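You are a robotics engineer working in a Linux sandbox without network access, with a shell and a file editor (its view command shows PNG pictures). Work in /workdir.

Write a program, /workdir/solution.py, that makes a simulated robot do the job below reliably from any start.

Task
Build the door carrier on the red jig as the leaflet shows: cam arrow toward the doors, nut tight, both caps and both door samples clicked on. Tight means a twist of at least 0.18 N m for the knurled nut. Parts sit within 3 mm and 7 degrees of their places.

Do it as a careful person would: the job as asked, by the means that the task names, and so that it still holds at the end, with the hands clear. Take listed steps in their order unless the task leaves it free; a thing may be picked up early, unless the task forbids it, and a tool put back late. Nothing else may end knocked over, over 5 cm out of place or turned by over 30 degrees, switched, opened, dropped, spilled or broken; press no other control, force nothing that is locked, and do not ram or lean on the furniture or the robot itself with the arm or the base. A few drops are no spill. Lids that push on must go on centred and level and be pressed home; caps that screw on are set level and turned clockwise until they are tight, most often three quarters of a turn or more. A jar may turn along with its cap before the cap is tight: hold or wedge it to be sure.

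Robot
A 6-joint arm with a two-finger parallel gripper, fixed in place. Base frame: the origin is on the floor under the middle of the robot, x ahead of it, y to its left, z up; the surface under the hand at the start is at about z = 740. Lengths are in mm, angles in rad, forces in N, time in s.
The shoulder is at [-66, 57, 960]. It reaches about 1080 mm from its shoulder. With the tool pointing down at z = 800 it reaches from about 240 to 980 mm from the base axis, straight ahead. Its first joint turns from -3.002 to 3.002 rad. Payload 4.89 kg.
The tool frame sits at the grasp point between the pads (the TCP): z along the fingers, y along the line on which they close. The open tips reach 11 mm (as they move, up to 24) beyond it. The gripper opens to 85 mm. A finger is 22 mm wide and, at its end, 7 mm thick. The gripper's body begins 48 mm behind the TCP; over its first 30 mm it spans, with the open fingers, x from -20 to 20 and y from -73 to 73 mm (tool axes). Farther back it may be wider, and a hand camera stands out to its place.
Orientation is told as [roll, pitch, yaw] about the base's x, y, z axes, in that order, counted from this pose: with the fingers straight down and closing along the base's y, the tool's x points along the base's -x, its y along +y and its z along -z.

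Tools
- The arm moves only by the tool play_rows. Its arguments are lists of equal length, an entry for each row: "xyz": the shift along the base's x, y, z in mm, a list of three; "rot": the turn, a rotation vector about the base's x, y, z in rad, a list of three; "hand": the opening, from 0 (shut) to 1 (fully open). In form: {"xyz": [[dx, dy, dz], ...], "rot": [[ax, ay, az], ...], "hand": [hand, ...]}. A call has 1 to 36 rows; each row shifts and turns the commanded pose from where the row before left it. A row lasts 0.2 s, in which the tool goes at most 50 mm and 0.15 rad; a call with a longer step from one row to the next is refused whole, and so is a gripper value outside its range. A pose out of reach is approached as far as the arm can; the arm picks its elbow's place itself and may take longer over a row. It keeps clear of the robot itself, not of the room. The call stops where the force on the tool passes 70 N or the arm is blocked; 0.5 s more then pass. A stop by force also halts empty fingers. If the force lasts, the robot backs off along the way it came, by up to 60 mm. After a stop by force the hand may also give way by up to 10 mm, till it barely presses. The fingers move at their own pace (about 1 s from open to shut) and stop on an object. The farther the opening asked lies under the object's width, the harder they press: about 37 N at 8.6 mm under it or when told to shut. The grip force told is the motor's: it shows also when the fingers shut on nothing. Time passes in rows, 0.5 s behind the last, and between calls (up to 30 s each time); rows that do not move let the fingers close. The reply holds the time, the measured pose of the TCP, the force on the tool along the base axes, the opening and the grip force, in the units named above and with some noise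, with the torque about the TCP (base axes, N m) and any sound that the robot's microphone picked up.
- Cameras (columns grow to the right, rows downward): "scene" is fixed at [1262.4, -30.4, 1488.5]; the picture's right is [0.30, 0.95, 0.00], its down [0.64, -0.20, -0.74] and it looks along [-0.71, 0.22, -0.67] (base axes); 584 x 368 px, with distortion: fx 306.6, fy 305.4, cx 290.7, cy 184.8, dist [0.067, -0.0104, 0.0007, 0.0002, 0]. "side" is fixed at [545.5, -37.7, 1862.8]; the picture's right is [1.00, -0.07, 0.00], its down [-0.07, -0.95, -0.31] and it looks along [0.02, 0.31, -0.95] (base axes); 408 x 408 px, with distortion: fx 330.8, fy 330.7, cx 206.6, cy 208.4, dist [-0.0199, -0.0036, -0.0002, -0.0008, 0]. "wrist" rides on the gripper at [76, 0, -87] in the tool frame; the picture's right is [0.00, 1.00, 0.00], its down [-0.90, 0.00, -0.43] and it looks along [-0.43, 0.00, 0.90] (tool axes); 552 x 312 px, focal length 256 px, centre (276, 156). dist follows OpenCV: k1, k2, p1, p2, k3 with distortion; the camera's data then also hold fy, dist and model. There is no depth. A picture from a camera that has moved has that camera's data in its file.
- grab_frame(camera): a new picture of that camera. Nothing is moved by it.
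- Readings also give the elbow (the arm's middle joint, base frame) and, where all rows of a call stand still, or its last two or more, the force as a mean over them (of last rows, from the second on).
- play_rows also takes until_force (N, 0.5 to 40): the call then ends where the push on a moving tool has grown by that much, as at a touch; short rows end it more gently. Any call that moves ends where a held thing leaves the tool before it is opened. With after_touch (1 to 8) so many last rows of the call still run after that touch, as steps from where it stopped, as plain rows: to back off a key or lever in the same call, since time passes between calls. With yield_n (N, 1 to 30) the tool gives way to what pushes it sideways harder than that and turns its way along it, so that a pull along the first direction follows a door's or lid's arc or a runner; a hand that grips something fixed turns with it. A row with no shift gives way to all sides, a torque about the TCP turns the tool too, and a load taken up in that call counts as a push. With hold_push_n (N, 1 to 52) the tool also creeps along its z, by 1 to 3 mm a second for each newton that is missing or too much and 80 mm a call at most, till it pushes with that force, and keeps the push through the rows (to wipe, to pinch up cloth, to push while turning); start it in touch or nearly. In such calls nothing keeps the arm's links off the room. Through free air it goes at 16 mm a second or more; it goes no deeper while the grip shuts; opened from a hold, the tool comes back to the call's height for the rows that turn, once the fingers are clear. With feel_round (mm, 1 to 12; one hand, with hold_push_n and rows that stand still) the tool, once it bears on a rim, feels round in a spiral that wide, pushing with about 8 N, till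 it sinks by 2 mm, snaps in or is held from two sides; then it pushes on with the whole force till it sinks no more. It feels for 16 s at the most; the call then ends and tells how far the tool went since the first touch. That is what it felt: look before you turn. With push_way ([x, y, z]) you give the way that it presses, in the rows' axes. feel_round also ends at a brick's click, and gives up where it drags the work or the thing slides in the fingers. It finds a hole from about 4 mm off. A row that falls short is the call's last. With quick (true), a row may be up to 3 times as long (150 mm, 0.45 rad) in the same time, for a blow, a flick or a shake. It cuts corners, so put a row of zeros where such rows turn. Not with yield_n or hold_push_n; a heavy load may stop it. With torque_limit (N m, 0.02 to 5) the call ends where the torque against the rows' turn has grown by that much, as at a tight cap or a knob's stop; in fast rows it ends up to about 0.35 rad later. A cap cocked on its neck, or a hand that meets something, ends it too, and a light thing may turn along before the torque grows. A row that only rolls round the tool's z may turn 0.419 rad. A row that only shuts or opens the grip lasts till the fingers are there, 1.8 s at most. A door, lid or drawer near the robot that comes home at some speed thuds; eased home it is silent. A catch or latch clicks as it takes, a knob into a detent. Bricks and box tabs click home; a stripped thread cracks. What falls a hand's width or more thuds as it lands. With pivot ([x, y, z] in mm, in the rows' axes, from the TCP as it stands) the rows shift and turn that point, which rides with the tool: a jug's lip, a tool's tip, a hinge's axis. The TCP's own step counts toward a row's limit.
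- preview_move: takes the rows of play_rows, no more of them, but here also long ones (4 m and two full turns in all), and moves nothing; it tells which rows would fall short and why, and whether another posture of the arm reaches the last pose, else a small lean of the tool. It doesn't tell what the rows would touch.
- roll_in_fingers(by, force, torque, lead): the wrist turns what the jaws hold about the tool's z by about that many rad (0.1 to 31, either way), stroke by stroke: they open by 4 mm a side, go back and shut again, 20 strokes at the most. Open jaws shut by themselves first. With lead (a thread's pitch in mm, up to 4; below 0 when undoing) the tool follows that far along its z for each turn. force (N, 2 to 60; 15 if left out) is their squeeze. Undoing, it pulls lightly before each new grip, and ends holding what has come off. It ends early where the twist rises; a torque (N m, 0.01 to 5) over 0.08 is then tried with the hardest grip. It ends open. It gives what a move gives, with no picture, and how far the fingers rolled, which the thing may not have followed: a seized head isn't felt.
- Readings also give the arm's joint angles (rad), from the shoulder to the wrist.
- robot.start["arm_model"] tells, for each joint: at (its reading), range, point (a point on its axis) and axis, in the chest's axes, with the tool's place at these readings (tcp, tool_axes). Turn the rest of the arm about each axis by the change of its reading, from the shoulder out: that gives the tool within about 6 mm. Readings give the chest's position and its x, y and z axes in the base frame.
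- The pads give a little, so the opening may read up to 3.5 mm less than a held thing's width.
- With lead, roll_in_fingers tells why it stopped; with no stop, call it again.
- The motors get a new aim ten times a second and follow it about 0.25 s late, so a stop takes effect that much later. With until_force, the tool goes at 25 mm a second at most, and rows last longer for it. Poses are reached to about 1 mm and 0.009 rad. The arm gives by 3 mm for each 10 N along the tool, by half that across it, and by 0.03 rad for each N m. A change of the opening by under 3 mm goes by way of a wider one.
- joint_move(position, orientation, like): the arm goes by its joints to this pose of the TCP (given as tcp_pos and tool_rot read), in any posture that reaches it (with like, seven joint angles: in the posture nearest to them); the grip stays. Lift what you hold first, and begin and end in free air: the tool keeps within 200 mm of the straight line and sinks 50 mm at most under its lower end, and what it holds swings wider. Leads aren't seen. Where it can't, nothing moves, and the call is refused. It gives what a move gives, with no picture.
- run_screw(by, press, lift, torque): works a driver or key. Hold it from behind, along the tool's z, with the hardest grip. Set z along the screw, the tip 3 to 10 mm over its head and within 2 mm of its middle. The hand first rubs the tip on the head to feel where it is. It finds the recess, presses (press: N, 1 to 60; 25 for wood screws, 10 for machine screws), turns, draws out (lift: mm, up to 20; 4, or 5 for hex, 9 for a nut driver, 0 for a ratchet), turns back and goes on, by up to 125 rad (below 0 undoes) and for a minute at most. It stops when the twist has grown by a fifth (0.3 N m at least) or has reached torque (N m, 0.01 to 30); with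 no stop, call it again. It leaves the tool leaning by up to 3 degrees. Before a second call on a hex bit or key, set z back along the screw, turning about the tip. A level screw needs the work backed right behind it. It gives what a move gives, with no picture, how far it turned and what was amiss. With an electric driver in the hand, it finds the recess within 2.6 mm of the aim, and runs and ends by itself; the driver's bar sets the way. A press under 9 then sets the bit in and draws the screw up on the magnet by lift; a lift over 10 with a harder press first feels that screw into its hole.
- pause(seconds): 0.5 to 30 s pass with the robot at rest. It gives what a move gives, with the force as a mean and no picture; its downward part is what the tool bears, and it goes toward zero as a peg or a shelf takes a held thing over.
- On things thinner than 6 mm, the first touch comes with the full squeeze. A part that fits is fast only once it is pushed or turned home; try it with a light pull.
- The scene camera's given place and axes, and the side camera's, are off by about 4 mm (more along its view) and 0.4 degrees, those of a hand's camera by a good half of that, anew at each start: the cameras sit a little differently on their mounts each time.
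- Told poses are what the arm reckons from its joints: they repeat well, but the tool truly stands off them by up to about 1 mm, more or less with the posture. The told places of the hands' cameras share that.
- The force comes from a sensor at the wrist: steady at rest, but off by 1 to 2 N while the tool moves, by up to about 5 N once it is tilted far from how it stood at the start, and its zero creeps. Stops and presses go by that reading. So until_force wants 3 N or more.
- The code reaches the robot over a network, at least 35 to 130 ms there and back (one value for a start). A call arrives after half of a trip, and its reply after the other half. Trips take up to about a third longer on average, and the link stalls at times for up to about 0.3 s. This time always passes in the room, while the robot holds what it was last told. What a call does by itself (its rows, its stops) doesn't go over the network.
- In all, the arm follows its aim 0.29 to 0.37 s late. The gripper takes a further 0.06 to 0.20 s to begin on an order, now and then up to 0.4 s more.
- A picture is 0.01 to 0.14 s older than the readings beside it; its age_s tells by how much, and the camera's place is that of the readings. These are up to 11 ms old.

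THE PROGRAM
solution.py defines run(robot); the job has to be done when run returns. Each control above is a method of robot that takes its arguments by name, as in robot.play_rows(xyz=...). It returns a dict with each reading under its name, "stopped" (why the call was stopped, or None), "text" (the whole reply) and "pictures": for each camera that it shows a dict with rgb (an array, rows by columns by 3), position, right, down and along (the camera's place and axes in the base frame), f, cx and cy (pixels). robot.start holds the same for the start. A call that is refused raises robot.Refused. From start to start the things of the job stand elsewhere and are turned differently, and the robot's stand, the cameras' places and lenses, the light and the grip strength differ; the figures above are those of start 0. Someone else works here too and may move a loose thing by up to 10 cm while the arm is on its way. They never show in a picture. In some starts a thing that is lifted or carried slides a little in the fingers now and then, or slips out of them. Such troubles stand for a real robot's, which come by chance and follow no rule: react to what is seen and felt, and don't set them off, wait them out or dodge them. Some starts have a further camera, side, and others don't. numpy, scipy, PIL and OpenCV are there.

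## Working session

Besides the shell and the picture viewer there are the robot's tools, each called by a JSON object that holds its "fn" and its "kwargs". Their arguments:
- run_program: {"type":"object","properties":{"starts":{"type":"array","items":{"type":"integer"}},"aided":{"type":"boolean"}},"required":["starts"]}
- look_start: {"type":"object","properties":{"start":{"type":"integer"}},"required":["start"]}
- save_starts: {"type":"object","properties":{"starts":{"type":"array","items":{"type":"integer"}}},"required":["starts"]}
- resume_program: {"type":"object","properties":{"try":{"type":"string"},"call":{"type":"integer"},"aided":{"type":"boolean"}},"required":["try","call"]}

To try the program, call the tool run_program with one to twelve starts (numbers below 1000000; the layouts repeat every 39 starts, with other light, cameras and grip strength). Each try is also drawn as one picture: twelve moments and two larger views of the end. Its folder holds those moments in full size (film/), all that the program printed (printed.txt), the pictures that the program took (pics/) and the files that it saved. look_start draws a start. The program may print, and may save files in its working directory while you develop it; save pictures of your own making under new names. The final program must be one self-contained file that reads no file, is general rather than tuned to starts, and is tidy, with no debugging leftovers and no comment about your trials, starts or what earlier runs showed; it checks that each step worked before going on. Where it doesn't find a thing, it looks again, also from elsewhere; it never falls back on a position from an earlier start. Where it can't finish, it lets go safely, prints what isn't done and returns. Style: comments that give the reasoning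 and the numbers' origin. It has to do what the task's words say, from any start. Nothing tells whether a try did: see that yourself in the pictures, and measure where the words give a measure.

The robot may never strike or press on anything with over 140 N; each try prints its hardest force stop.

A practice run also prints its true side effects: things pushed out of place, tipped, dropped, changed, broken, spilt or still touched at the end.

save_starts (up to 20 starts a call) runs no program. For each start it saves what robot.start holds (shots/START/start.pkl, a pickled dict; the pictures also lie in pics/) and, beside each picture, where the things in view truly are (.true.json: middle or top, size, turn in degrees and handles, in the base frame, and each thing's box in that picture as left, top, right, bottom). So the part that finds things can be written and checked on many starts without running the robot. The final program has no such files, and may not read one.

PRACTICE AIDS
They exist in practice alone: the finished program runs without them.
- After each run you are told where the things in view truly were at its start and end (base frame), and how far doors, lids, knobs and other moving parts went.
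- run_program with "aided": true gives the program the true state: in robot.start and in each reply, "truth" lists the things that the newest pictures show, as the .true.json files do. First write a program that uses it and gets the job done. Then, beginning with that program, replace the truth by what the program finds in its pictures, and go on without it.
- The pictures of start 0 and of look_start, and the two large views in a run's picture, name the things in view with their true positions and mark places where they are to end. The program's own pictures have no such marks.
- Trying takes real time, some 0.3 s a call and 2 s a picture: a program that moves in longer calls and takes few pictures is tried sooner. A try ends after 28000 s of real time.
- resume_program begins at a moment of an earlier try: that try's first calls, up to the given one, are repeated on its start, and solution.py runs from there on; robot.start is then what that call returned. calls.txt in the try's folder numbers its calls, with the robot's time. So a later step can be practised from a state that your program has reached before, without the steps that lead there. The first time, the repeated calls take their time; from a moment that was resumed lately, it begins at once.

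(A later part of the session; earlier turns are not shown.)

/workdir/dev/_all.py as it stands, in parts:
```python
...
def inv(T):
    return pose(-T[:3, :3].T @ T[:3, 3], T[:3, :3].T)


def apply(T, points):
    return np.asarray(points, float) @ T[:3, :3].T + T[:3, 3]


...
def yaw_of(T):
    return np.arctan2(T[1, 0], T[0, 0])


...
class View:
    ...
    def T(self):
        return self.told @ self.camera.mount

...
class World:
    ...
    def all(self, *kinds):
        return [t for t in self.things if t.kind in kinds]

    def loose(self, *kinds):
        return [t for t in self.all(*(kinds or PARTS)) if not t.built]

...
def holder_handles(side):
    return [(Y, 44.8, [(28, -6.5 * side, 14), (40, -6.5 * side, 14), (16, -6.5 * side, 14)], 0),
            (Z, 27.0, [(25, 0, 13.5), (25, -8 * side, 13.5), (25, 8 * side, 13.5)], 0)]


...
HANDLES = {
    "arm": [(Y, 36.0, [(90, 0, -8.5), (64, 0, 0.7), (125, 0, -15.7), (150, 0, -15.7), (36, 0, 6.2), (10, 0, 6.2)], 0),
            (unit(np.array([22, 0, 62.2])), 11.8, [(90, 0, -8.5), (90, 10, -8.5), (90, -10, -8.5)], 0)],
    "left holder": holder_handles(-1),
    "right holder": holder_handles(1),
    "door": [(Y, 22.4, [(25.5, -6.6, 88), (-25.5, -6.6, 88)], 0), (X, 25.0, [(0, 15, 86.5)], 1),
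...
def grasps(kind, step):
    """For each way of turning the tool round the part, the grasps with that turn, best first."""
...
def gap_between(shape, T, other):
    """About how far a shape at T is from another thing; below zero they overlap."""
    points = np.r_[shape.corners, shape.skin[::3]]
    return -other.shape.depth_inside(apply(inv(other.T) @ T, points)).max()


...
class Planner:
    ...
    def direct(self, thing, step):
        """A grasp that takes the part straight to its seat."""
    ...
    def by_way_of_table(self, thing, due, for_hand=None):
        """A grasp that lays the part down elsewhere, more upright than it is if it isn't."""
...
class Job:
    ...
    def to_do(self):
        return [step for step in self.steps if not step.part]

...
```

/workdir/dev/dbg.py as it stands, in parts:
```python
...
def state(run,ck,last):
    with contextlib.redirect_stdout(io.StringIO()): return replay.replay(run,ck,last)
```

```bash
cd /workdir; cat src/d_motion*
```

```text
# ======================================================================================
# The arm: what it reaches, what stands in its way, and moving it
# ======================================================================================

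DOWN = np.diag([-1.0, 1.0, -1.0])  # the tool's axes at roll = pitch = yaw = 0
FARTHEST = 1090.0  # mm from the first joint at which a hand that leans by 60 degrees still grips


class Trouble(Exception):
    """A step did not work out; whoever catches this looks again and retries, or gives up."""


TROUBLES = (Trouble, ValueError, cv2.error)  # a picture that shows next to nothing can upset a fit's arithmetic


class Kinematics:
    """Closed-form joint angles of this six-joint arm, in the elbow-up posture it starts in."""

    def __init__(self, start):
        model = start["arm_model"]
        p, axis = np.array(model["point"]), np.array(model["axis"])
        self.foot = np.array(start["chest position"]) + p[0]
        self.upper, self.fore = (np.linalg.norm(np.cross(b - a, axis[1])) for a, b in ((p[1], p[3]), (p[3], p[4])))
        self.offset = (p[5] - p[0]) @ axis[1]
        self.link = (p[5] - p[6]) @ axis[5]
        self.hand = (np.array(model["tcp"]) - p[5]) @ axis[6]

    def solve(self, T):
        """(reach to spare in mm, turn of the first joint, of the last, points along the wrist)."""
        wrist = T[:3, 3] - self.hand * T[:3, 2] - self.foot
        r = np.hypot(*wrist[:2])
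        first = np.arctan2(wrist[1], wrist[0]) - np.arcsin(min(1.0, self.offset / r))
        out, side = np.array([np.cos(first), np.sin(first), 0]), np.array([-np.sin(first), np.cos(first), 0])
        link = unit(np.cross(T[:3, 2], side))
        bend = wrist - self.link * link
        span = np.hypot(bend @ out, bend[2])
        last = np.arctan2(T[:3, 0] @ np.cross(link, T[:3, 2]), -T[:3, 0] @ link)
        # Stay off a stretched or folded elbow, the wrist's singular pose and the last joint's end.
        spare = min(self.upper + self.fore - 6 - span, bend @ out - 200,
                    300 * (0.9 - abs(T[:3, 2] @ side)), 300 * (2.97 - abs(last)))
        end = bend - self.offset * side
        lift = np.arctan2(bend[2], bend @ out) + np.arccos(min(1.0, span / (self.upper + self.fore)))
        elbow = self.upper * (np.cos(lift) * out + np.sin(lift) * Z)
        return spare, first, last, self.foot + np.array([wrist, bend, *np.linspace(end, elbow, 5)[:4]])

    def reaches(self, T, spare=0.0):
        return self.solve(T)[0] >= spare

    def lean_and_spin(self, T):
        """The tool's lean from straight down, and its yaw counted as the joints wind it up."""
        lean = turn_between(-Z, T[:3, 2])
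        spin = yaw_of(pose(turn=-lean)[:3, :3] @ T[:3, :3] @ DOWN)
        _, first, last, _ = self.solve(T)
        return np.r_[lean, first - last + wrap(spin - first + last)]

    def between(self, A, B, step=45.0, turn=0.14):
        """Poses along the straight way from A to B that do not wind the last joint past its end."""
        a, b = self.lean_and_spin(A), self.lean_and_spin(B)
        n = int(max(np.linalg.norm(B[:3, 3] - A[:3, 3]) / step,
                    (np.linalg.norm(b[:3] - a[:3]) + abs(b[3] - a[3])) / turn)) + 1
        poses = []
        for t in np.arange(1, n + 1) / n:
            c = a + t * (b - a)
            poses.append(pose(A[:3, 3] + t * (B[:3, 3] - A[:3, 3]),
                              (pose(turn=c[:3]) @ flat(0, 0, 0, c[3]))[:3, :3] @ DOWN))
        return poses


class Thing:
    def __init__(self, kind, T):
        self.kind, self.shape, self.T = kind, SHAPES[kind], T
        self.built = False  # whether it sits in its place on the jig
        self.level = True  # whether it rests on a level face, rather than leaning on something
        self.doubtful = False  # whether it may have moved since it was measured
        self.stray = False  # whether it has fallen, or been moved by someone
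        self.shunned = []  # tool poses from which gripping it failed
        self._skin_pose = self._skin = None

    @property
    def middle(self):
        return apply(self.T, self.shape.middle)

    @property
    def skin(self):
        """The shape's skin where the thing stands, the highest point first."""
        if self._skin_pose is not self.T:
            points = apply(self.T, self.shape.skin)
            self._skin_pose, self._skin = self.T, points[np.argsort(-points[:, 2])]
        return self._skin


class World:
    """The things that have been found, as obstacles and as screens before the camera."""

    CELL, CORNER, CELLS = 5.0, np.array([-1150.0, -1300.0]), (520, 520)  # a map round the whole reach

    def __init__(self, kinematics):
        self.kinematics = kinematics
        self.table = 740.0
        self.forget()

    def forget(self):
        self.things = []
        self.seats = []  # (kind, pose) of the free seats, into which a part may fall
        self.reserved = []  # things as they will stand later; nothing is laid down there
        self.top = np.full(self.CELLS, 1e3, np.float32)  # mm inside the table's outline
        self.room = np.full(self.CELLS, 1e3, np.float32)  # mm from where a wall may stand

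    def cells(self, points):
        index = np.clip(np.rint((points[..., :2] - self.CORNER) / self.CELL).astype(int), 0, self.CELLS[0] - 1)
        return index[..., 0], index[..., 1]

    def set_outline(self, points):
        """Walls may stand right at the table's edges, except on the robot's side."""
        def inside(points):
            hull = cv2.convexHull(np.transpose(self.cells(points)[::-1]).astype(np.int32))
            filled = cv2.fillConvexPoly(np.zeros(self.CELLS, np.uint8), hull, 1)
            return self.CELL * (cv2.distanceTransform(filled, cv2.DIST_L2, 5)
                                - cv2.distanceTransform(1 - filled, cv2.DIST_L2, 5))
        self.top = inside(points) + 5  # the points lie on a grid of 10 mm
        self.room = inside(np.r_[points[:, :2], circle(380, *self.kinematics.foot[:2])])

    def wall_near(self, points):
        """After a bump: if one of the hand's points is near the table's edge, a wall stands right there."""
        room = self.room[self.cells(points)]
        if room.min() < 90:
            i, j = self.cells(points[room.argmin()])
            apart = self.CELL * np.hypot(*(np.indices(self.CELLS) - np.reshape((i, j), (2, 1, 1))))
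            self.room = self.room - (room.min() + 15) * np.exp(-(apart / 400) ** 2)

    def heights(self, margins, but=(), also=()):
        """For each margin, a map of the highest point within that distance."""
        top = np.full(self.CELLS, self.table, np.float32)
        for thing in [*self.things, *also]:
            if thing not in but:
                np.maximum.at(top, self.cells(thing.skin), thing.skin[:, 2])
        return [cv2.dilate(top, disc(margin / self.CELL)) for margin in margins]

    def lowered(self, thing):
        """Where a thing would first touch down if it fell straight."""
        under = self.heights([9], [thing])[0][self.cells(thing.skin)]
        return shifted(thing.T, -Z * max((thing.skin[:, 2] - under).min(), 0))

    def all(self, *kinds):
        return [t for t in self.things if t.kind in kinds]

    def loose(self, *kinds):
        return [t for t in self.all(*(kinds or PARTS)) if not t.built]

    def riders(self, carrier):
        """What moves along with the jig or a board."""
        normals, offsets = carrier.shape.faces[0]
        return [t for t in self.all(*PARTS) if (carrier.kind == "jig" if t.built else
                8 < t.shape.lowest(t.T) - self.table < 40
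                and (normals[:-2] @ apply(inv(carrier.T), t.middle) < offsets[:-2]).all())]

    def move(self, carrier, T):
        for rider in self.riders(carrier):
            rider.T = T @ inv(carrier.T) @ rider.T
        carrier.T = T

    def screens(self, *but):
        return [(t.shape, t.T) for t in self.things if t not in but]

    def clearance(self, T, boxes, but=(), enough=40.0):
        """The least gap (mm, `enough` at most) between the hand at T, its arm and all else."""
        half = (boxes[:, 1] - boxes[:, 0]) / 2
        centre = boxes.mean(1)
        lowest = (T[2, 3] + centre[:, 0] * T[2, 0] + centre[:, 2] * T[2, 2] - np.abs(centre[:, 1] * T[2, 1])
                  - half @ np.abs(T[2, :3])).min()
        gap = min(enough, lowest - self.table)
        joints = self.kinematics.solve(T)[3]
        spine = np.r_[T[:3, 3] - np.outer([0, 80, 160, 240], T[:3, 2]), joints]
        low, high = boxes[:, 0].min(0), boxes[:, 1].max(0)
        rim = apply(T, [(108, 0, -100), (-60, 0, -100), (0, 74, -50), (0, -74, -50), (0, 0, 20)])
        tips = np.array([(x, sign * y, boxes[0, 1, 2]) for x in (-11, 11) for y in boxes[0, :, 1] for sign in (-1, 1)])
        gap = min(gap, joints[:, 2].min() - 62 - self.table,
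                  self.room[self.cells(rim)].min(), self.room[self.cells(joints[:2])].min() - 62)
        for thing in self.things:
            if thing in but or np.linalg.norm(spine - thing.middle, axis=1).min() > thing.shape.radius + 190:
                continue
            points = thing.skin
            points = points[:np.searchsorted(-points[:, 2], gap - lowest)]
            if not len(points):
                continue
            if points[0, 2] > joints[:, 2].min() - 62 - gap:  # the wrist's bodies are 62 mm round
                gap = min(gap, cdist(joints, points).min() - 62)
            if np.linalg.norm(T[:3, 3] - thing.middle) < thing.shape.radius + 60:  # corners slip between skin points
                gap = min(gap, -thing.shape.depth_inside(apply(inv(thing.T) @ T, tips)).max())
            local = T[:3, :3].T @ (points - T[:3, 3]).T
            local[1] = np.abs(local[1])
            for axis in (1, 0, 2):
                local = local.compress((local[axis] > low[axis] - enough) & (local[axis] < high[axis] + enough), axis=1)
            if local.size:
                out = np.abs(local[:, None] - centre.T[..., None]) - half.T[..., None]
                gap = min(gap, (np.sqrt((np.maximum(out, 0) ** 2).sum(0)) + np.minimum(out.max(0), 0)).min())
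        return gap


class Hand:
    """Sends the rows, keeps track of the commanded pose and knows what the fingers hold."""

    def __init__(self, robot, world):
        self.robot, self.world, self.kinematics = robot, world, world.kinematics
        self.camera = Camera()
        self.held = self.grip = self.width = None  # the thing in the fingers, its pose in the tool frame, its width
        self.heard = ""  # the sounds since this was last emptied
        self._read(robot.start)
        self.aim, self.asked = self.T, min(self.opening, FULL_OPENING)

    def _read(self, reply):
        self.reply = reply
        self.T = pose(reply["tcp_pos"], Rotation.from_euler("xyz", reply["tool_rot"]).as_matrix() @ DOWN)
        self.opening, self.force = reply["opening"], np.array(reply["contact_force"])
        self.heard += str(reply.get("heard") or "")
        if self.held:
            self.held.T = self.T @ self.grip

    def call(self, control, **arguments):
        """One control of the robot after which the commanded pose is known only as measured."""
        try:
            self._read(getattr(self.robot, control)(**arguments))
        except self.robot.Refused as refusal:
            raise Trouble(f"{control} was refused: {refusal}")
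        self.aim = self.T
        if self.held and ("left the tool" in (self.reply["stopped"] or "") or self.opening < self.width - 6):
            dropped, self.held = self.held, None
            dropped.T, dropped.stray = self.world.lowered(dropped), True
            raise Trouble(f"the {dropped.kind} slipped out of the fingers")
        return self.reply

    def play(self, poses, opening=None, **manner):
        """Go through the poses, a row each. Returns why the robot stopped early, if it did."""
        if opening is not None:
            self.asked = float(np.clip(opening, 0, FULL_OPENING))
        for k in range(0, len(poses), 36):
            chain = [self.aim, *poses[k:k + 36]]
            self.call("play_rows", xyz=[(b[:3, 3] - a[:3, 3]).tolist() for a, b in zip(chain, chain[1:])],
                      rot=[rotvec(b[:3, :3] @ a[:3, :3].T).tolist() for a, b in zip(chain, chain[1:])],
                      hand=[self.asked / FULL_OPENING] * (len(chain) - 1), **manner)
            if self.reply["stopped"]:
                return self.reply["stopped"]
            if not set(manner) - {"until_force"} and np.linalg.norm(self.T[:3, 3] - chain[-1][:3, 3]) < 15:
                self.aim = chain[-1]
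        return None

    def line(self, T, step=45.0, opening=None, **manner):
        return self.play(self.kinematics.between(self.aim, T, step), opening, **manner)

    def settle(self, goal):
        """Bring the measured pose as near to a close goal as the robot can.

        Its aim moves in whole steps of 1 mm and 0.009 rad, so whole steps are asked for.
        """
        for _ in range(3):
            shift = np.round(goal[:3, 3] - self.T[:3, 3])
            turn = np.round(rotvec(goal[:3, :3] @ self.T[:3, :3].T) / 0.009) * 0.009
            if np.abs(goal[:3, 3] - self.T[:3, 3]).max() < 0.62 and np.abs(rotvec(goal @ inv(self.T))).max() < 0.0055:
                break
            if self.line(nudged(self.aim, np.r_[shift, turn], self.aim[:3, 3], np.eye(3)), 25):
                raise Trouble(f"the hand was stopped: {self.reply['stopped']}")

    def touch(self, shift, force=6.0):
        """Move straight until the push has grown by `force`. Returns whether it did."""
        return bool(self.line(shifted(self.aim, shift), max(2.0, np.linalg.norm(shift) / 30), until_force=force))

    def set_opening(self, opening):
        self.play([self.aim], opening)

    def rise(self, height):
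        """Go straight up to that height over the table, or as near to it as the arm reaches."""
        for z in np.arange(self.world.table + height, self.aim[2, 3], -20):
            above = shifted(self.aim, Z * (z - self.aim[2, 3]))
            if self.kinematics.reaches(above):
                return self.line(above, 30)

    def boxes(self, opening=None):
        """The hand's boxes, and those round the solids of what it holds."""
        boxes = list(hand_boxes(self.opening if opening is None else max(opening, self.opening),
                                self.opening if opening is None else min(opening, self.opening)))
        for solid in self.held.shape.solids if self.held else ():
            p = apply(self.grip, solid.reshape(-1, 3))
            boxes.append([(p[:, 0].min(), -9, p[:, 2].min()), (p[:, 0].max(), np.abs(p[:, 1]).max(), p[:, 2].max())])
        return np.array(boxes)

    def gap(self, T, opening=None, enough=40.0):
        return self.world.clearance(T, self.boxes(opening), [self.held], enough)

    def outside(self, opening):
        """Points on the hand and on what it holds (tool frame), about 12 mm apart."""
        points = [hand_skin(round(max(opening, self.opening)), round(min(opening, self.opening)))]
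        if self.held:
            skin = self.held.shape.skin
            points.append(apply(self.grip, skin[np.unique(np.round(skin / 8), axis=0, return_index=True)[1]]))
        return np.concatenate(points)

    def route(self, goal, opening):
        """Poses along the best of some bowed ways to the goal, each no higher than it must be.

        A way keeps 22 mm clear, and 8 mm near its ends; it leaves and reaches them upright.
        A load is kept low and away from the table's edge, lest a slip send it to the floor.
        """
        world, kinematics, start = self.world, self.kinematics, self.aim
        tight, wide, wider = world.heights((9, 24, 75), [self.held])
        wide = np.maximum(wide, world.table + 14)  # a small part may lie where none was seen
        outside = self.outside(opening)
        straight = [start] + kinematics.between(start, goal, 14, 0.07)
        t = np.linspace(0, 1, len(straight))
        across = unit(np.cross(Z, goal[:3, 3] - start[:3, 3] + X * 1e-3))
        length = level_distance(goal[:3, 3], start[:3, 3])

        def reached(T):
            inward = unit((kinematics.foot - T[:3, 3]) * (1, 1, 0))
            near = level_distance(kinematics.foot, T[:3, 3]) < 500
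            for shift in np.arange(0, 130, 10) * (-1 if near else 1):
                if kinematics.reaches(shifted(T, inward * shift), -3):
                    return shifted(T, inward * shift)

        def room(T):
            wrist = kinematics.solve(T)[3][:2]
            return min(world.room[world.cells(apply(T, outside))].min(), world.room[world.cells(wrist)].min() - 62)

        def least(T):
            from_end = min(level_distance(T[:3, 3], end[:3, 3]) for end in (start, goal))
            heights, spare = (tight, 6) if from_end < 45 else (wide, 22)
            points, joints = apply(T, outside), kinematics.solve(T)[3]
            lacking = max((heights[world.cells(points)] + spare - points[:, 2]).max(),
                          (wider[world.cells(joints)] + 66 - joints[:, 2]).max())
            return T[2, 3] + lacking + 1e3 * (room(T) < wall)

        def toll(T):
            """The cost of a mm. A part that falls tumbles about half as far as it fell, and half its own size."""
            if not self.held:
                return 1
            shape, at = self.held.shape, T @ self.grip
            high, inside = shape.lowest(at) - world.table, world.top[world.cells(apply(at, shape.centre))]
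            return 1 + (high / 100) ** 2 + 40 * np.exp(-inside / (20 + 0.35 * high + 0.3 * shape.radius))

        best, wall = None, min(12, room(start) - 5, room(goal) - 5)
        bows, peaks = ((40, 80, 125, 175, 230), (0.5, 0.3, 0.7)) if self.held else ((60, 130, 220), (0.5,))
        for bow, peak in [(0, 0.5)] + [(side * bow, peak) for bow in bows for peak in peaks for side in SIDES]:
            if best and (abs(bow) > length + 60 or best[0] < np.hypot(length, 2 * bow) + 60):
                continue
            aside = bow * np.sin(np.interp(t, (0, peak, 1), (0, np.pi / 2, np.pi)))
            way = [shifted(T, across * by) for T, by in zip(straight, aside)]
            for _ in range(2):  # higher up the reach is shorter
                way = [reached(T) for T in way]
                if any(T is None for T in way):
                    break
                at = np.array([T[:3, 3] for T in way])
                along = np.r_[0, np.cumsum(np.maximum(level_distance(at[1:], at[:-1]), 4))]
                z = np.array([least(T) for T in way])
                z = np.maximum(z, [T[2, 3] for T in straight]) if not self.held else z
                z[[0, -1]] = np.maximum(z[[0, -1]], (start[2, 3], goal[2, 3]))
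                z = (z - 0.8 * np.maximum(np.abs(along[:, None] - along) - 15, 0)).max(1)
                z = np.minimum(np.maximum.accumulate(z), np.maximum.accumulate(z[::-1])[::-1])
                way = [shifted(T, Z * (height - T[2, 3])) for T, height in zip(way, z)]
            else:
                at = np.array([T[:3, 3] for T in (start, *way, goal)])
                cost = np.linalg.norm(np.diff(at, axis=0), axis=1) @ [toll(T) for T in (*way, goal)]
                if z.max() < world.table + 520 and (best is None or cost < best[0]):
                    best = cost, way
        if best is None:
            raise Trouble("no free way for the hand")
        return best[1]

    def go(self, goal, opening=None):
        """Travel through free air, slower with a load. The arm lags, so it rests a row at corners.

        Low down it sinks by 13 mm a row at most: a stop comes 0.3 s late, and at 3.3 N for
        each mm that leaves the 70 N of the robot's own stop under 140 N.
        """
        way = self.route(goal, self.asked if opening is None else opening)
        step = 20 if self.held else 48
        poses = []
        for leg in ([way[0]], way, [goal]):
            last = poses[-1] if poses else self.aim
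            if max(np.abs(T - last).max() for T in leg) < 1e-3:
                continue
            fine = [T for a, b in zip([last, *leg], leg) for T in self.kinematics.between(a, b, 6, 0.035)]
            for T, following in zip(fine, fine[1:]):
                if (np.linalg.norm((following - last)[:3, 3]) > step
                        or last[2, 3] - following[2, 3] > 13 and following[2, 3] < self.world.table + 180
                        or np.linalg.norm(rotvec(following @ inv(last))) > 0.145):
                    poses.append(last := T)
            poses += [fine[-1]] * (1 if leg[-1] is goal else 2)
        if self.play(poses or [goal], opening):
            self.world.wall_near(apply(self.T, self.outside(self.opening)))
            raise Trouble(f"the hand was stopped on its way: {self.reply['stopped']}")

    def come_down(self, goal, opening=None):
        """Go to a pose low among the things, the last of the way by feel: one may have been moved there."""
        above = shifted(goal, (15 if self.held else 40) * Z)
        self.go(above if self.kinematics.reaches(above) else goal, opening)
        if self.line(goal, 5, until_force=10):
            raise Trouble("the hand met something on its way down")

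    def picture(self):
        picture = self.robot.grab_frame(camera="wrist")["pictures"]["wrist"]
        return View(picture, self.camera, self.opening)

    @staticmethod
    def stance(target, heading, tilt, distance):
        """The tool pose whose camera looks at the target, `tilt` from straight down."""
        camera = flat(*target, heading) @ pose(turn=-Y * tilt) @ pose(Z * distance, np.array([Y, X, -Z]).T)
        return camera @ inv(HAND_CAMERA)

    def look_at(self, target, distance, tilt=rad(20), heading=None, subject=None, unlike=()):
        """A picture from the handiest free pose near the wished one that shows the target, or None.

        With `unlike` (earlier views) the line of sight differs from theirs by 25 degrees or more.
        """
        target = np.asarray(target, float)
        now = self.kinematics.lean_and_spin(self.aim)[3]
        heading = now if heading is None else heading
        probes = target + [(0, 0, 0)]
        if subject is not None:
            top = apply(subject.T, subject.shape.corners)
            probes = top[np.linspace(0, len(top) - 1, 16).astype(int)]
        screens = self.world.screens(subject, self.held)
        options = []
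        for turn, t, far in itertools.product(rad(np.arange(-180, 180, 22.5)), rad([0, 12, 25, 38, 50, 62]),
                                              (1.0, 1.2, 1.5, 1.9)):
            options.append((abs(turn) * 0.5 + abs(t - tilt) * 2 + (far - 1) * 2.5, heading + turn, t, far * distance))
        best = None
        for cost, *how in sorted(options):
            if best is not None and cost > best[0]:
                break
            T = self.stance(target, *how)
            eye = apply(T, HAND_CAMERA[:3, 3])
            if any(unit(eye - target) @ unit(v.eye - target) > np.cos(rad(25)) for v in unlike):
                continue
            if not self.kinematics.reaches(T, 5) or self.gap(T, enough=19) < 18:
                continue
            cost += 6 * np.any([shape.hides(at, eye, probes) for shape, at in screens] or [[False]], axis=0).mean()
            if best is None or cost < best[0]:
                best = cost, T
        if best is not None:
            self.go(best[1])
            return self.picture()
```

```bash
cd /workdir; cat runs/028_start160/printed.txt | tail -30; ls runs/028_start160 runs/028_start160/pics | tail -30; cat dev/dbg.py; cat dev/rest2.py; cat dev/f_.sh
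```

```text
right holder: the right holder slipped out of the fingers
right holder: no grip takes the right holder to its seat
right holder: no grip takes the right holder to its seat
right holder: no grip takes the right holder to its seat
right holder: no grip takes the right holder to its seat
right holder: no grip takes the right holder to its seat
right holder: no grip takes the right holder to its seat
right holder: no grip takes the right holder to its seat
Giving up: the right holder did not work out in 8 attempts. Not done: right holder, left holder, right cap, left cap, right door, left door.
cpu 125
298_wrist.json
298_wrist.png
301_wrist.json
301_wrist.png
303_wrist.json
303_wrist.png
305_wrist.json
305_wrist.png
308_wrist.json
308_wrist.png
310_wrist.json
310_wrist.png
312_wrist.json
312_wrist.png
314_wrist.json
314_wrist.png
318_wrist.json
318_wrist.png
320_wrist.json
320_wrist.png
322_wrist.json
322_wrist.png
325_wrist.json
325_wrist.png
327_wrist.json
327_wrist.png
329_wrist.json
329_wrist.png
331_wrist.json
331_wrist.png
import sys,lib,replay,io,contextlib,hooks
from lib import *
def state(run,ck,last):
    with contextlib.redirect_stdout(io.StringIO()): return replay.replay(run,ck,last)
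"""rest2.py k ri,ri layouts: one rest, anywhere along the way from the part's place to its seat"""
from dry import *
def case(s,k,ri,rng):
    r,j=setup(s);W=j.world
    for t in W.things: t.doubtful=False
    sh=j.planner.push(j.steps[-1:])
    if sh: W.move(j.scout.jig,shifted(j.scout.jig.T,sh[0]))
    for st in j.steps[:k]:
        t=min(W.loose(st.kind),key=lambda t:np.linalg.norm(t.middle-st.seat()[:3,3]));t.T=st.seat();t.built=True;st.part=t
    st=j.steps[k];t=W.loose(st.kind)[0];a,b=t.middle,st.seat()[:3,3]
    for o in W.loose(st.kind)[1:]: o.built=True
    for _ in range(500):
        x,y=(a+(b-a)*rng.random())[:2]+rng.normal(0,50,2)
        z=max(support_levels(W,[l for l in ledges(W,[t]) if l[0]<753],x,y,5))
        t.T=t.shape.lying(flat(0,0,0,rng.random()*7)@rests(t.kind)[ri],x,y,z);t.level=True
        if W.top[W.cells(np.array([x,y]))]>50 and min(gap_between(t.shape,shifted(t.T,Z),o) for o in W.things if o is not t)>0 and W.heights([12],[t])[0][W.cells(np.array([x,y]))]<790: break
    W.reserved=[Thing(s.kind,j.scout.jig.T@s.on_jig) for s in j.to_do]
    return r,j,st,t
if __name__=='__main__':
  k=int(sys.argv[1]);kind=leaflet_steps(None)[k].kind
  for ri in eval('['+sys.argv[2]+']'):
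    for s in eval(sys.argv[3]):
        rng=np.random.default_rng(s);OUT.clear();t0=time.time();r,j,st,t=case(s,k,ri,rng)
        try: j.put_on(st)
        except Trouble as e: OUT.append('TROUBLE %s'%str(e)[:20])
        print(s,kind,rests(kind)[ri][2,:3].round(1),'; '.join(o.replace(kind+' ','').replace('>table ','>') for o in OUT[:8]),OUT[-1] if len(OUT)>8 else '',r.worst or '','| cpu%d'%(time.time()-t0),flush=True)
cut -c1-170 | sed 's/np.float64//; s/PUSH [0-9]* l[0-9]* left 0.0; //; s/TROUBLE no grip takes the ../NOGRIP/'
```

```bash
cd /workdir; cat src/f_scout*
```

```text
def refit(world, thing, views, sigma, **how):
    """Fit a known thing anew near its pose. A round one keeps its spin, which no picture shows."""
    result = fit(thing.shape, thing.T, views, sigma, world.screens(thing), **how)
    if thing.kind in ROUND:
        result.T[:3, :3] = (pose(turn=turn_between(thing.T[:3, 2], result.T[:3, 2])) @ thing.T)[:3, :3]
    return result


class Scout:
    """Moves the hand camera about to find the things, and again when one is not where it was."""

    def __init__(self, hand):
        self.hand, self.world = hand, hand.world
        self.jig = None
        self.views = []  # wide views that still hold true
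        self.refuted = []  # (kind, place) of likenesses that a close look did not bear out

    def survey(self):
        """Find the table, the jig, the leaflet and the boards, and the parts in the boards' seats."""
        world, start = self.world, self.hand.robot.start
        red = Evidence(world, [View(p) for p in start["pictures"].values()], "red").blobs(Z * world.table, 1100, 130, 1)
        for centre in [*red, *[apply(flat(0, 0, world.table, rad(a)), 650 * X) for a in (0, 70, -70, 130, -130)]]:
            self.views = self.overviews(centre)
            fixed = find_table(world, self.views, start)
            T = None if fixed is None else find_large(world, self.views, "jig", centre, 700)
            if T is not None:
                break
        else:
            raise Trouble("the jig is nowhere to be seen")
        self.jig = Thing("jig", T)
        world.things.append(self.jig)
        leaflet = Thing("leaflet", self.find_large("leaflet", self.jig.middle, 600, also=fixed))
        world.things.append(leaflet)
        self.calibrate()
        for _ in BOARDS:
            side, T = identify_board(world, self.views, self.find_large("right board", self.jig.middle, 600))
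            world.things.append(Thing(f"{SIDES[side]} board", T))
            world.things += [Thing(kind, T @ seat) for kind, seat in board_load(side)]
        for board in world.all(*BOARDS):
            heading = np.arctan2(*(self.jig.middle - board.middle)[1::-1])
            views = self.views[:3] + self.look(board.middle, 340, rad(20), heading, board)
            world.move(board, refit(world, board, views, [2, 2, 0, 0, 0, 0.01]).T)
            for part in world.riders(board):
                seen = refit(world, part, views, [2, 2, 0, 0, 0, 0.03])
                part.T, part.doubtful = seen.T, seen.score < 0.3
        leaflet.T = refit(world, leaflet, self.views, [6, 6, 0, 0, 0, 0.02]).T

    def overviews(self, centre):
        """Three pictures from 390 mm up, above the leaflet's top, that take in 1.2 m of table."""
        foot, views = self.world.kinematics.foot, []
        out, bearing = level_distance(centre, foot), np.arctan2(*(centre - foot)[1::-1])
        for side in (-1, 0, 1)[::1 if np.cross(centre - foot, self.hand.T[:3, 3] - foot)[2] < 0 else -1]:
            turned = flat(*foot[:2], self.world.table + 390, bearing + side * np.arctan(350 / out))
            self.hand.go(turned @ pose(X * np.clip(np.hypot(out, 300 * side) - 170, 380, 800), DOWN), FULL_OPENING)
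            views.append(self.hand.picture())
        return views

    def look(self, *how):
        """Add a wide view. Returns it in a list, which is empty if there was no pose to take it from."""
        taken = [view for view in [self.hand.look_at(*how)] if view]
        self.views += taken
        return taken

    def calibrate(self):
        """Correct the hand camera's mount on the jig, seen from four sides."""
        jig, camera = self.jig, self.hand.camera
        for _ in range(3):
            bearing, views = np.arctan2(jig.T[1, 3], jig.T[0, 3]), []
            for heading, distance in ((-135, 230), (-45, 170), (45, 230), (135, 170)):
                views += self.look(apply(jig.T, (0, -20, 100)), distance, rad(25), bearing + rad(heading), jig)
                if views and refit(self.world, jig, views[-1:], [4, 4, 3, 0, 0, 0.01]).score < 0.42:
                    break
            else:
                T = calibrate(jig.shape, jig.T, views)
                if min(fit(jig.shape, T, [v], [1, 1, 1, 0, 0, 0]).score for v in views) > 0.45:
                    jig.T = T
                    return
            camera.mount = np.eye(4)
            self.views = self.overviews(jig.middle)
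            self.refind(jig)
        raise Trouble("the jig does not look as it should")

    def scan(self, centre, distance, count):
        """Yield the views at hand, then one new view after another of what is least seen near the centre."""
        world = self.world
        points = level_grid(np.r_[centre[:2], world.table + 18], np.arange(-800, 801, 25.0))
        useful = (world.top[world.cells(points)] > 0) & (level_distance(points, world.kinematics.foot) < FARTHEST)
        unseen = useful * (np.exp(-level_distance(points, centre) / 150) + 0.01)
        views = list(self.views)
        for _ in range(count):
            if views:
                yield views
            for view in views:
                near = useful & (np.linalg.norm(points - view.eye, axis=2) < 1.5 * distance)
                unseen[near] *= 1 - 0.3 * view.sees(points[near]) - 0.6 * view.sees(points[near], world.screens())
            target = points[np.unravel_index(ndimage.gaussian_filter(unseen, 2.5).argmax(), unseen.shape)]
            near = np.linalg.norm(points - target, axis=2) < 0.4 * distance

            def gain(way):
                eye = apply(self.hand.stance(target, way[1], way[0], distance), HAND_CAMERA[:3, 3])
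                hidden_there = np.any([shape.hides(T, eye, points[near]) for shape, T in world.screens()], axis=0)
                return (unseen[near] @ ~hidden_there) * (1 - 0.1 * way[0])
            tilt, heading = max(itertools.product(rad([12, 38, 50]), rad(np.arange(0, 360, 45))), key=gain)
            views = self.look(target, distance, tilt, heading)
            unseen[near] *= 0.7
        if views:
            yield views

    def find_large(self, kind, centre, reach, but=(), also=()):
        for _ in self.scan(centre, 480, 5):
            T = find_large(self.world, [*self.views, *also], kind, centre, reach, but)
            if T is not None:
                return T
        raise Trouble(f"the {kind} is nowhere to be seen")

    def refind(self, thing):
        """Measure the jig or a board anew, which may have been moved. Returns whether it was."""
        world, before = self.world, thing.T
        self.look(thing.middle, 350, rad(12), None, thing)
        T = self.find_large(thing.kind, thing.middle, 250, [thing, *world.riders(thing), self.hand.held])
        if thing.kind in BOARDS and T[:3, 0] @ before[:3, 0] < 0:
            T = T @ flat(0, 0, 0, np.pi)
        options = []
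        for T in (before, T):
            world.move(thing, T)
            options.append(refit(world, thing, self.views, [2, 2, 0, 0, 0, 0.015]))
        world.move(thing, max(options, key=lambda f: f.score).T)
        return np.abs(apply(thing.T, thing.shape.corners) - apply(before, thing.shape.corners)).max() > 4

    def refresh(self, place):
        """Forget the old views, and measure the jig and the boards near a place anew."""
        self.views, self.refuted = [], []
        near = [t for t in self.world.all("jig", *BOARDS) if level_distance(t.middle, place) < t.shape.radius + 80]
        return any([self.refind(thing) for thing in sorted(near, key=lambda t: np.linalg.norm(t.middle - place))])

    def inspect(self, thing):
        """Measure a loose part from close by, from more sides while in doubt.

        Returns the margin by which the pictures bear it out; below zero they do not.
        """
        views, found, size = [], None, max(1, thing.shape.radius / 65)
        for distance, tilt in ((170, 25), (150, 38), (150, 50), (170, 50)):
            # The later views face what tells the ways of lying apart: a round part's end, another's flank.
            telling = thing.T[:3, 2] if thing.kind in ROUND else np.cross(Z, thing.T[:3, 0])
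            heading = np.arctan2(telling[1], telling[0]) + np.pi * len(views) if len(views) > 1 else None
            view = self.hand.look_at(thing.middle, distance * size, rad(tilt), heading, thing, views)
            if view is None:
                break
            views.append(view)
            found = locate(self.world, views, thing, 14 if found else 26)
            if found.match < 0.17 and found.score < 0.65:  # a glint takes the colour away, but not the edges
                return -1.0
            thing.T, thing.level = found.T, found.level
            if len(views) > 1 and (found.lead > 1.4 or found.score < 0.35):
                break
        if not found:
            return -1.0
        # Shadows and print can pass for a part in one picture, but not from two sides. On the jig
        # the colour proves little, as the parts there share it.
        high = thing.shape.lowest(thing.T) > self.world.table + 50
        least = 0.6 if len(views) < 2 or not found.borne else 0.55 if high else 0.35
        margin = found.score - max(least, min(1.02 - found.match, 0.72))
        thing.doubtful = margin < 0
        return margin

    def find_part(self, kind, centre, fallen):
        """Find one more loose part of a kind, searching outward from a centre.

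        If the whole table shows nothing better, one that only just fell short will do: it is
        looked at once more before it is gripped.
        """
        margins = {}
        for count, views in enumerate(self.scan(centre, 300, 18)):
            for T in spot(self.world, views, kind, centre, fallen):
                thing = Thing(kind, T)
                looks = sum(k == kind and np.linalg.norm(place - thing.middle) < 20 for k, place in self.refuted)
                if looks > count // 6:
                    continue  # as the search drags on, a place gets a second and a third look
                self.refuted.append((kind, thing.middle))
                self.world.things.append(thing)
                thing.doubtful, thing.stray = True, fallen
                margins[thing] = self.inspect(thing)
                if not thing.doubtful:
                    return
                self.world.things.remove(thing)
        if max(margins.values(), default=-1) < -0.1:
            raise Trouble(f"a {kind} is nowhere to be seen")
        self.world.things.append(max(margins, key=margins.get))

    def find_parts(self, centre, fallen=False):
        """Measure the doubtful parts again and find those that are missing."""
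        for thing in self.world.loose():
            if thing.doubtful and self.inspect(thing) < 0:
                self.world.things.remove(thing)
        for kind, count in PARTS.items():
            for _ in range(count - len(self.world.all(kind))):
                self.find_part(kind, centre, fallen)
```

```bash
cd /workdir/dev; export OMP_NUM_THREADS=1 OPENBLAS_NUM_THREADS=1; cat > t160.py <<'E'
import dbg,time
from lib import *
j=dbg.state('028_start160',219,243)
W=j.world
t=W.loose('right holder')[0]
print(t.T.round(2), W.all('leaflet')[0].T.round(2))
import pickle
print([(o.kind,round(gap_between(t.shape,t.T,o),1)) for o in W.things if o is not t and gap_between(t.shape,t.T,o)<100])
print(apply(inv(W.all('leaflet')[0].T),t.middle), np.degrees(yaw_of(inv(W.all('leaflet')[0].T)@t.T)))
for extra in ([],[(Y,31.8,[(-9,0,14),(-9,0,20)],1)],[(X,81.4,[(20.5,0,20)],2)],[(X,55,[(31.5,-22.4,15)],2)]):
    HANDLES['right holder']=holder_handles(1)+extra
    grasps.cache_clear()
    t0=time.time()
    p=j.planner.direct(t,j.to_do[0]); q=j.planner.by_way_of_table(t,True)
    print(extra,p and round(p.cost,1),q and round(q.cost,1),round(time.time()-t0))
E
python t160.py; cat lib.py | head -30; ls ../runs/028_start160/pics | grep png | tr '\n' ' '
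```

```text
[[  0.69  -0.73   0.   770.71]
 [  0.73   0.69   0.     9.51]
 [  0.     0.     1.   752.  ]
 [  0.     0.     0.     1.  ]] [[  0.63   0.78   0.   736.67]
 [ -0.78   0.63   0.   576.35]
 [  0.     0.     1.   740.  ]
 [  0.     0.     0.     1.  ]]
[('right board', np.float64(-0.0)), ('door', np.float64(81.1))]
[ 464.63 -310.58   25.5 ] 97.50878370851196
[] 0.8 0.3 1
[(array([0., 1., 0.]), 31.8, [(-9, 0, 14), (-9, 0, 20)], 1)] 0.8 0.3 1
[(array([1., 0., 0.]), 81.4, [(20.5, 0, 20)], 2)] 0.8 0.3 1
[(array([1., 0., 0.]), 55, [(31.5, -22.4, 15)], 2)] 0.8 0.3 1
import glob,os,sys,types
def source():
    return ''.join(open(f).read() for f in sorted(glob.glob('/workdir/src/*.py')))
exec(compile(source(),'/workdir/dev/_all.py','exec'),globals())
open('/workdir/dev/_all.py','w').write(source())
np.set_printoptions(precision=2,suppress=True,linewidth=160)
def up(im,k): return cv2.resize(im,None,fx=k,fy=k,interpolation=cv2.INTER_CUBIC)
def gam(im,g=0.75): return (255*(im/255.)**g).astype(np.uint8)
def grid(ims,n):
    ims=list(ims)
    while len(ims)%n: ims.append(np.zeros_like(ims[0]))
    return np.vstack([np.hstack(ims[i:i+n]) for i in range(0,len(ims),n)])
def overlay(view,things,k=3,size=None,at=None,text=None,g=.75):
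    im=up(gam(view.rgb[:,:,::-1],g),k).copy();cols=[(0,255,0),(255,0,255),(0,255,255),(255,255,0),(0,0,255)]
    for n,(sh,T) in enumerate(things):
        i=sh.visible(T,view.eye);p=apply(T,sh.points[i]);p=p[view.sees(p,[t for m,t in enumerate(things) if m!=n])]
        for u,v in (view.project(p)+.5)*k-.5:
            cv2.circle(im,(int(round(u)),int(round(v))),1 if k>3.5 else 0,cols[n%5],-1)
            if k<=3.5: im[int(round(v)):int(round(v))+2,int(round(u)):int(round(u))+2]=cols[n%5]
    if size:
        sh,T=things[0] if things else (None,None)
        c=(view.project(apply(T,sh.middle) if at is None else np.array(at,float))+.5)*k
        im=cv2.getRectSubPix(im,size,(float(np.round(c[0]))+.5,float(np.round(c[1]))+.5))
    if text: cv2.putText(im,text,(3,15),0,.5,(0,255,255),1)
    return im
000_scene.png 000_side.png 000_wrist.png 002_wrist.png 004_wrist.png 007_wrist.png 010_wrist.png 012_wrist.png 015_wrist.png 017_wrist.png 020_wrist.png 022_wrist.png 025_wrist.png 027_wrist.png 030_wrist.png 032_wrist.png 035_wrist.png 037_wrist.png 040_wrist.png 042_wrist.png 045_wrist.png 048_wrist.png 052_wrist.png 056_wrist.png 060_wrist.png 064_wrist.png 068_wrist.png 071_wrist.png 073_wrist.png 077_wrist.png 082_wrist.png 087_wrist.png 096_wrist.png 098_wrist.png 101_wrist.png 106_wrist.png 111_wrist.png 119_wrist.png 122_wrist.png 125_wrist.png 129_wrist.png 134_wrist.png 141_wrist.png 143_wrist.png 146_wrist.png 153_wrist.png 158_wrist.png 165_wrist.png 167_wrist.png 171_wrist.png 175_wrist.png 180_wrist.png 186_wrist.png 188_wrist.png 192_wrist.png 197_wrist.png 202_wrist.png 215_wrist.png 217_wrist.png 220_wrist.png 223_wrist.png 228_wrist.png 234_wrist.png 236_wrist.png 239_wrist.png 242_wrist.png 247_wrist.png 253_wrist.png 255_wrist.png 258_wrist.png 262_wrist.png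 268_wrist.png 270_wrist.png 272_wrist.png 274_wrist.png 276_wrist.png 278_wrist.png 281_wrist.png 284_wrist.png 286_wrist.png 288_wrist.png 291_wrist.png 293_wrist.png 295_wrist.png 298_wrist.png 301_wrist.png 303_wrist.png 305_wrist.png 308_wrist.png 310_wrist.png 312_wrist.png 314_wrist.png 318_wrist.png 320_wrist.png 322_wrist.png 325_wrist.png 327_wrist.png 329_wrist.png 331_wrist.png 
```

```bash
cd /workdir/dev; cat replay.py; cat hooks.py; ls ../runs/028_start160/ck; grep -n "" ../runs/028_start160/log.txt | sed -n '/^2[0-9][0-9]/p' | head -0; tail -c 6000 ../runs/028_start160/log.txt | head -60
```

```text
"""run the present source against a recording: replay.py RUN [checkpoint call] [last call]"""
import lib,hooks
from aid import *
class End(Exception): pass
class Replay:
    class Refused(Exception): pass
    def __init__(s,d,n=0,last=10**9): s.L=load(d);s.start=s.L[0][2];s.n=n;s.last=last
    def __getattr__(s,name):
        def f(**k):
            s.n+=1
            if s.n>=len(s.L) or s.n>s.last: raise End('end')
            if s.L[s.n][0]!=name: raise End('diverged at %d'%s.n)
            return s.L[s.n][2]
        return f
def replay(d,n=0,last=10**9):
    d=sorted(glob.glob('/workdir/runs/'+d+'*'))[0];g=lib.__dict__
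    if n: g['RESUME']=d+'/ck/%d.pkl'%n
    hooks.install(g);hooks.Job=None
    import io;os.chdir('/tmp');r=Replay(d,n,last)
    _R=hooks.Rec.__init__
    def init(s,*a): _R(s,*a);s.n=n
    hooks.Rec.__init__=init
    try: g['run'](r,False)
    except End as e: print(e)
    return hooks.S.job
if __name__=='__main__': replay(sys.argv[1],*map(int,sys.argv[2:]))
"""development only: logging, recording and checkpoints, installed into the program's globals"""
import pickle,time,sys,os,traceback,numpy as np,cv2
KIND={'carrier jig':'jig','carrier arm':'arm','pivot bush':'bush','left door holder':'left holder','right door holder':'right holder','pivot cap':'cap','door sample':'door','knurled nut':'nut','damper':'damper','cam':'cam','leaflet':'leaflet'}
class Rec:
    def __init__(s,robot,rec=True):
        s._r=robot;s.start=robot.start;s.Refused=robot.Refused;s.f=rec and open('rec.pkl','wb');s._log('start',{},robot.start);s.n=0;s.truth=[]
    def _log(s,name,k,r):
        if not s.f: return
        r=dict(r)
        if r.get('pictures'): r['pictures']={c:{**p,'rgb':cv2.imencode('.png',p['rgb'])[1]} for c,p in r['pictures'].items()}
        pickle.dump((name,k,r),s.f);s.f.flush()
    def __getattr__(s,name):
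        def f(**k):
            r=getattr(s._r,name)(**k);s.n+=1;s._log(name,k,r)
            if name=='grab_frame': s.truth=r.get('truth') or []
            if r.get('heard') or r.get('stopped') and 'changed by' not in r['stopped']: LOG('   !',name,r.get('heard'),(r.get('stopped') or '')[:110])
            return r
        return f
S=type('S',(),dict(f=None,robot=None,job=None))
def fmt(a):
    if isinstance(a,np.ndarray): return '['+' '.join('%.1f'%x for x in a.flat)+']'
    return '%.2f'%a if isinstance(a,(float,np.floating)) else str(a)
def LOG(*a):
    S.f.write('%d %.0f/%.0f '%(S.robot.n,S.job.hand.reply['time'] if S.job else 0,time.process_time())+' '.join(map(fmt,a))+'\n');S.f.flush()
def install(g,inject=None):
    G=type('G',(),{});G=G();G.__dict__=g
    def dp(A,B): return np.r_[(A-B)[:3,3],np.degrees(G.rotvec(A@G.inv(B)))]
    def tru(t):
        c=[x for x in S.robot.truth if KIND.get(x['name'])==t.kind]
        if not c: return ''
        x=min(c,key=lambda x:np.linalg.norm(x['centre']-t.middle));return 'truth%s t%s'%(fmt(x['centre']-t.middle),x['tilt'])
    def wrap(owner,name,before=None,after=None):
        f=g[name] if owner is None else getattr(owner,name)
        def w(*a,**k):
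            if before: before(*a,**k)
            r=f(*a,**k)
            if after: after(r,*a,**k)
            return r
        g.__setitem__(name,w) if owner is None else setattr(owner,name,w)
    wrap(None,'refit',None,lambda r,W,t,v,s,**k:LOG('  refit',sys._getframe(2).f_code.co_name,t.kind,r.score,r.count,dp(r.T,t.T),tru(G.Thing(t.kind,r.T))))
    wrap(None,'locate',None,lambda r,W,v,t,*a:LOG('  locate',t.kind,len(v),r.score,r.match,'lead',min(r.lead,9.),'level',r.level+r.borne,'tilt',np.degrees(G.tilt_of(r.T)),r.T[:3,3],tru(G.Thing(t.kind,r.T))))
    wrap(None,'spot',None,lambda r,W,v,kind,*a:LOG('  spot',kind,len(v),*[T[:3,3].round() for T in r]))
    wrap(None,'find_large',None,lambda r,W,v,kind,*a:LOG('  large',kind,len(v),None if r is None else r[:3,3],'' if r is None else np.degrees(G.yaw_of(r))))
    wrap(G.Job,'take_hold',lambda j,p:LOG('PICK',p.thing.kind,'cost',p.cost,'lean',np.degrees([G.lean_of(p.pick.T),G.lean_of(p.place.T)]),'w',p.grasp.width,p.grasp.G[:3,3],'open',p.pick.opening,'to',sys._getframe(3).f_code.co_name,p.place.T[:3,3]),lambda r,j,p:LOG('  held',j.hand.opening,dp(j.hand.grip,G.inv(p.grasp.G))))
    wrap(G.Job,'lay_down',lambda j,v=None:LOG('LAY',j.hand.held.kind))
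    wrap(G.Job,'push_home',None,lambda r,j,st,v:LOG('INSERTED',st.name,r,'short',j.short(st,v),'off',st.seat()[:3,:3].T@(j.hand.T-j.aim_for(st,v))[:3,3],j.hand.heard,'F',j.hand.force))
    wrap(G.Job,'seated',None,lambda r,j,st,t,v:LOG('SEATED',st.name,r,len(v),dp(t.T,st.seat()),tru(t)))
    wrap(G.Job,'take_stock',lambda j:LOG('STOCK'))
    wrap(G.Planner,'push',None,lambda r,p,s:r and LOG('PUSH',r[0],np.degrees(G.lean_of(r[1]))))
    wrap(G.Hand,'touch',None,lambda r,h,s,f=6:LOG('  touch',sys._getframe(2).f_code.co_name,np.array(s,float),r,h.force) if r else None)
    g['print']=lambda *a:(LOG('>>',*a),None if a[0].endswith(': on') else print(*a))
    g['TROUBLES']=(G.Trouble,)
    G.Thing.__getstate__=lambda t:{k:v for k,v in t.__dict__.items() if k not in('shape','_skin','_skin_pose')}
    def setst(t,d): t.__dict__.update(d);t._skin_pose=None;t.shape=G.SHAPES[t.kind]
    G.Thing.__setstate__=setst
    class Pk(pickle.Pickler):
        def persistent_id(s,o):
            if o is S.robot: return 'robot'
            if isinstance(o,type) and g.get(o.__name__) is o and o.__module__==g.get('__name__'): return o.__name__
            if isinstance(o,G.View): return 'None'
    class Un(pickle.Unpickler):
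        def persistent_load(s,i): return S.robot if i=='robot' else None if i=='None' else g[i]
    def save(j,name,*work):
        os.makedirs('ck',exist_ok=True);r=j.hand.reply;j.hand.reply={k:v for k,v in r.items() if k!='pictures'}
        with open('ck/%d.pkl'%S.robot.n,'wb') as f:
            import io,zlib;b=io.BytesIO();Pk(b).dump(j);f.write(zlib.compress(b.getvalue(),1))
        LOG('=====',name)
    wrap(G.Job,'attempt',save)
    def restore(path):
        import io,zlib
        j=Un(io.BytesIO(zlib.decompress(open(path,'rb').read()))).load();j.scout.views=[];return j
    g['restore']=restore
    init=G.Job.__init__
    def newinit(j,robot):
        if g.get('RESUME'):
            j.__dict__.update(restore(g['RESUME']).__dict__)
            G.Scout.survey=lambda s:None
            steps=j.steps;g['leaflet_steps']=lambda jig:steps
        else: init(j,robot)
        S.job=j
    G.Job.__init__=newinit
    run=g['run']
    def traced(robot,rec=True):
        S.f=open('log.txt','w') if rec else sys.stdout;S.robot=Rec(robot,rec)
        if inject: inject(G,S,LOG)
        try: run(S.robot)
        except Exception:
            if rec: LOG(traceback.format_exc())
            raise
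        if rec: print('cpu %.0f'%time.process_time())
    g['run']=traced
0.pkl
118.pkl
140.pkl
159.pkl
18.pkl
183.pkl
201.pkl
219.pkl
57.pkl
78.pkl
99.pkl
0.0 -0.0] 
211 664/67   refit check_grip bush 0.65 63 [0.0 0.1 -0.3 -1.0 -0.0 -0.0] 
211 664/67   refit check_grip bush 0.65 63 [0.0 0.9 -1.4 0.9 0.0 0.0] 
211 664/67   refit <genexpr> jig 0.68 205 [0.9 0.2 0.0 0.0 -0.0 -0.0] 
211 664/67   refit <genexpr> jig 0.70 206 [0.8 0.2 -0.0 -0.0 0.0 0.2] 
211 664/67   refit check_seat arm 0.66 240 [0.4 0.1 0.1 -0.0 0.0 -0.0] 
214 673/67   touch push_home [0.0 -0.0 -52.4] True [0.7 0.3 1.1]
214 673/67 INSERTED left bush True short 0.74 off [0.1 -0.1 0.7]  F [0.7 0.3 1.1]
219 680/68   refit seated bush 0.74 118 [0.2 0.0 -4.3 0.1 0.4 -0.0] 
219 680/68   refit seated bush 0.73 118 [0.3 0.1 0.3 -0.1 0.4 -0.0] 
219 680/68   refit seated bush 0.74 118 [0.4 0.1 0.1 -0.0 0.0 0.0] 
219 680/68 SEATED left bush True 2 [0.4 0.1 0.0 -0.0 -0.0 0.0] 
219 680/68 >> left bush: on
219 680/68 ===== right holder
219 680/68 PICK right holder cost 0.90 lean [0.0 0.0] w 44.80 [40.0 -6.5 25.8] open 57.80 to fetch [755.2 399.9 864.2]
222 686/68   refit take_hold right holder 0.59 315 [-0.3 0.1 0.0 0.0 0.0 -0.1] 
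226 694/68   refit take_hold right holder 0.52 293 [-0.1 -0.1 0.0 0.0 -0.0 -0.3] 
226 694/68   held 45.20 [0.7 -0.2 -0.1 0.2 0.1 -0.0]
228 697/69    ! play_rows None stopped in row 21: the held thing left the tool; the commanded pose is now the measured one
228 703/69 >> right holder: the right holder slipped out of the fingers
228 703/69 STOCK
231 706/70   large right board 1 [806.8 146.8 740.0] -43.48
231 706/70   refit refind right board 0.89 130 [-0.5 -0.4 0.0 0.0 0.0 -0.1] 
231 706/70   refit refind right board 0.89 130 [0.0 0.0 0.0 0.0 0.0 -0.0] 
233 710/71   large jig 2 [538.6 434.6 740.0] 46.64
233 710/71   refit refind jig 0.80 542 [-0.3 -0.0 0.0 -0.0 0.0 0.0] 
233 710/71   refit refind jig 0.80 542 [0.2 -0.0 0.0 0.0 0.0 -0.1] 
235 715/72   locate right holder 1 0.09 0.30 lead 1.10 level 0 tilt 79.75 [827.8 391.9 786.3] 
237 720/74   locate right holder 2 0.11 0.39 lead 1.01 level 2 tilt 90.00 [808.1 385.8 801.2] 
237 720/79   spot right holder 2
239 731/81   spot right holder 1 [845.0 410.0 740.0]
241 736/83   locate right holder 1 0.56 0.69 lead 5.23 level 2 tilt 0.00 [845.1 410.0 740.0] 
243 740/85   locate right holder 2 0.55 0.76 lead 5.94 level 2 tilt 0.00 [844.8 409.7 740.0] 
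243 740/88 >> right holder: no grip takes the right holder to its seat
243 740/88 STOCK
246 750/88   large right board 1 [807.3 147.3 740.0] 136.58
246 750/88   refit refind right board 0.91 134 [0.5 0.4 0.0 0.0 0.0 0.1] 
246 750/88   refit refind right board 0.90 134 [0.0 0.0 0.0 0.0 0.0 -0.0] 
248 754/89   locate right holder 1 0.65 0.66 lead 9.00 level 2 tilt 0.00 [844.5 409.8 740.0] 
250 758/92   locate right holder 2 0.58 0.75 lead 9.00 level 2 tilt 0.00 [844.5 409.8 740.0] 
250 758/93 >> right holder: no grip takes the right holder to its seat
250 758/93 STOCK
253 766/93   large right board 1 [807.2 147.3 740.0] -43.44
253 766/93   refit refind right board 0.91 131 [-0.1 0.0 0.0 0.0 0.0 -0.0] 
253 766/93   refit refind right board 0.91 131 [0.0 -0.0 0.0 0.0 0.0 -0.0] 
255 769/95   large jig 2 [538.8 434.6 740.0] 46.59
255 769/95   refit refind jig 0.75 766 [-0.1 -0.1 0.0 0.0 -0.0 0.0] 
255 769/95   refit refind jig 0.75 767 [-0.0 -0.1 0.0 0.0 0.0 -0.0] 
257 775/97   locate right holder 1 0.54 0.64 lead 5.33 level 2 tilt 0.00 [844.4 409.7 740.0] 
259 780/99   locate right holder 2 0.55 0.74 lead 7.42 level 2 tilt 0.00 [844.5 409.7 740.0] 
259 780/100 >> right holder: no grip takes the right holder to its seat
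259 780/100 STOCK
262 788/101   large right board 1 [807.4 147.3 740.0] 136.60
262 788/101   refit refind right board 0.89 134 [0.2 0.1 0.0 0.0 0.0 0.0] 
262 788/101   refit refind right board 0.88 134 [0.0 0.0 0.0 0.0 0.0 -0.0] 
264 792/102   locate right holder 1 0.65 0.66 lead 6.66 level 2 tilt 0.00 [844.7 410.0 740.0] 
266 796/104   locate right holder 2 0.56 0.75 lead 9.00 level 2 tilt 0.00 [844.7 410.0 740.0] 
266 796/105 >> right holder: no grip takes the right holder to its seat
266 796/105 STOCK
269 803/106   large right board 1 [807.1 147.4 740.0] 136.59
```

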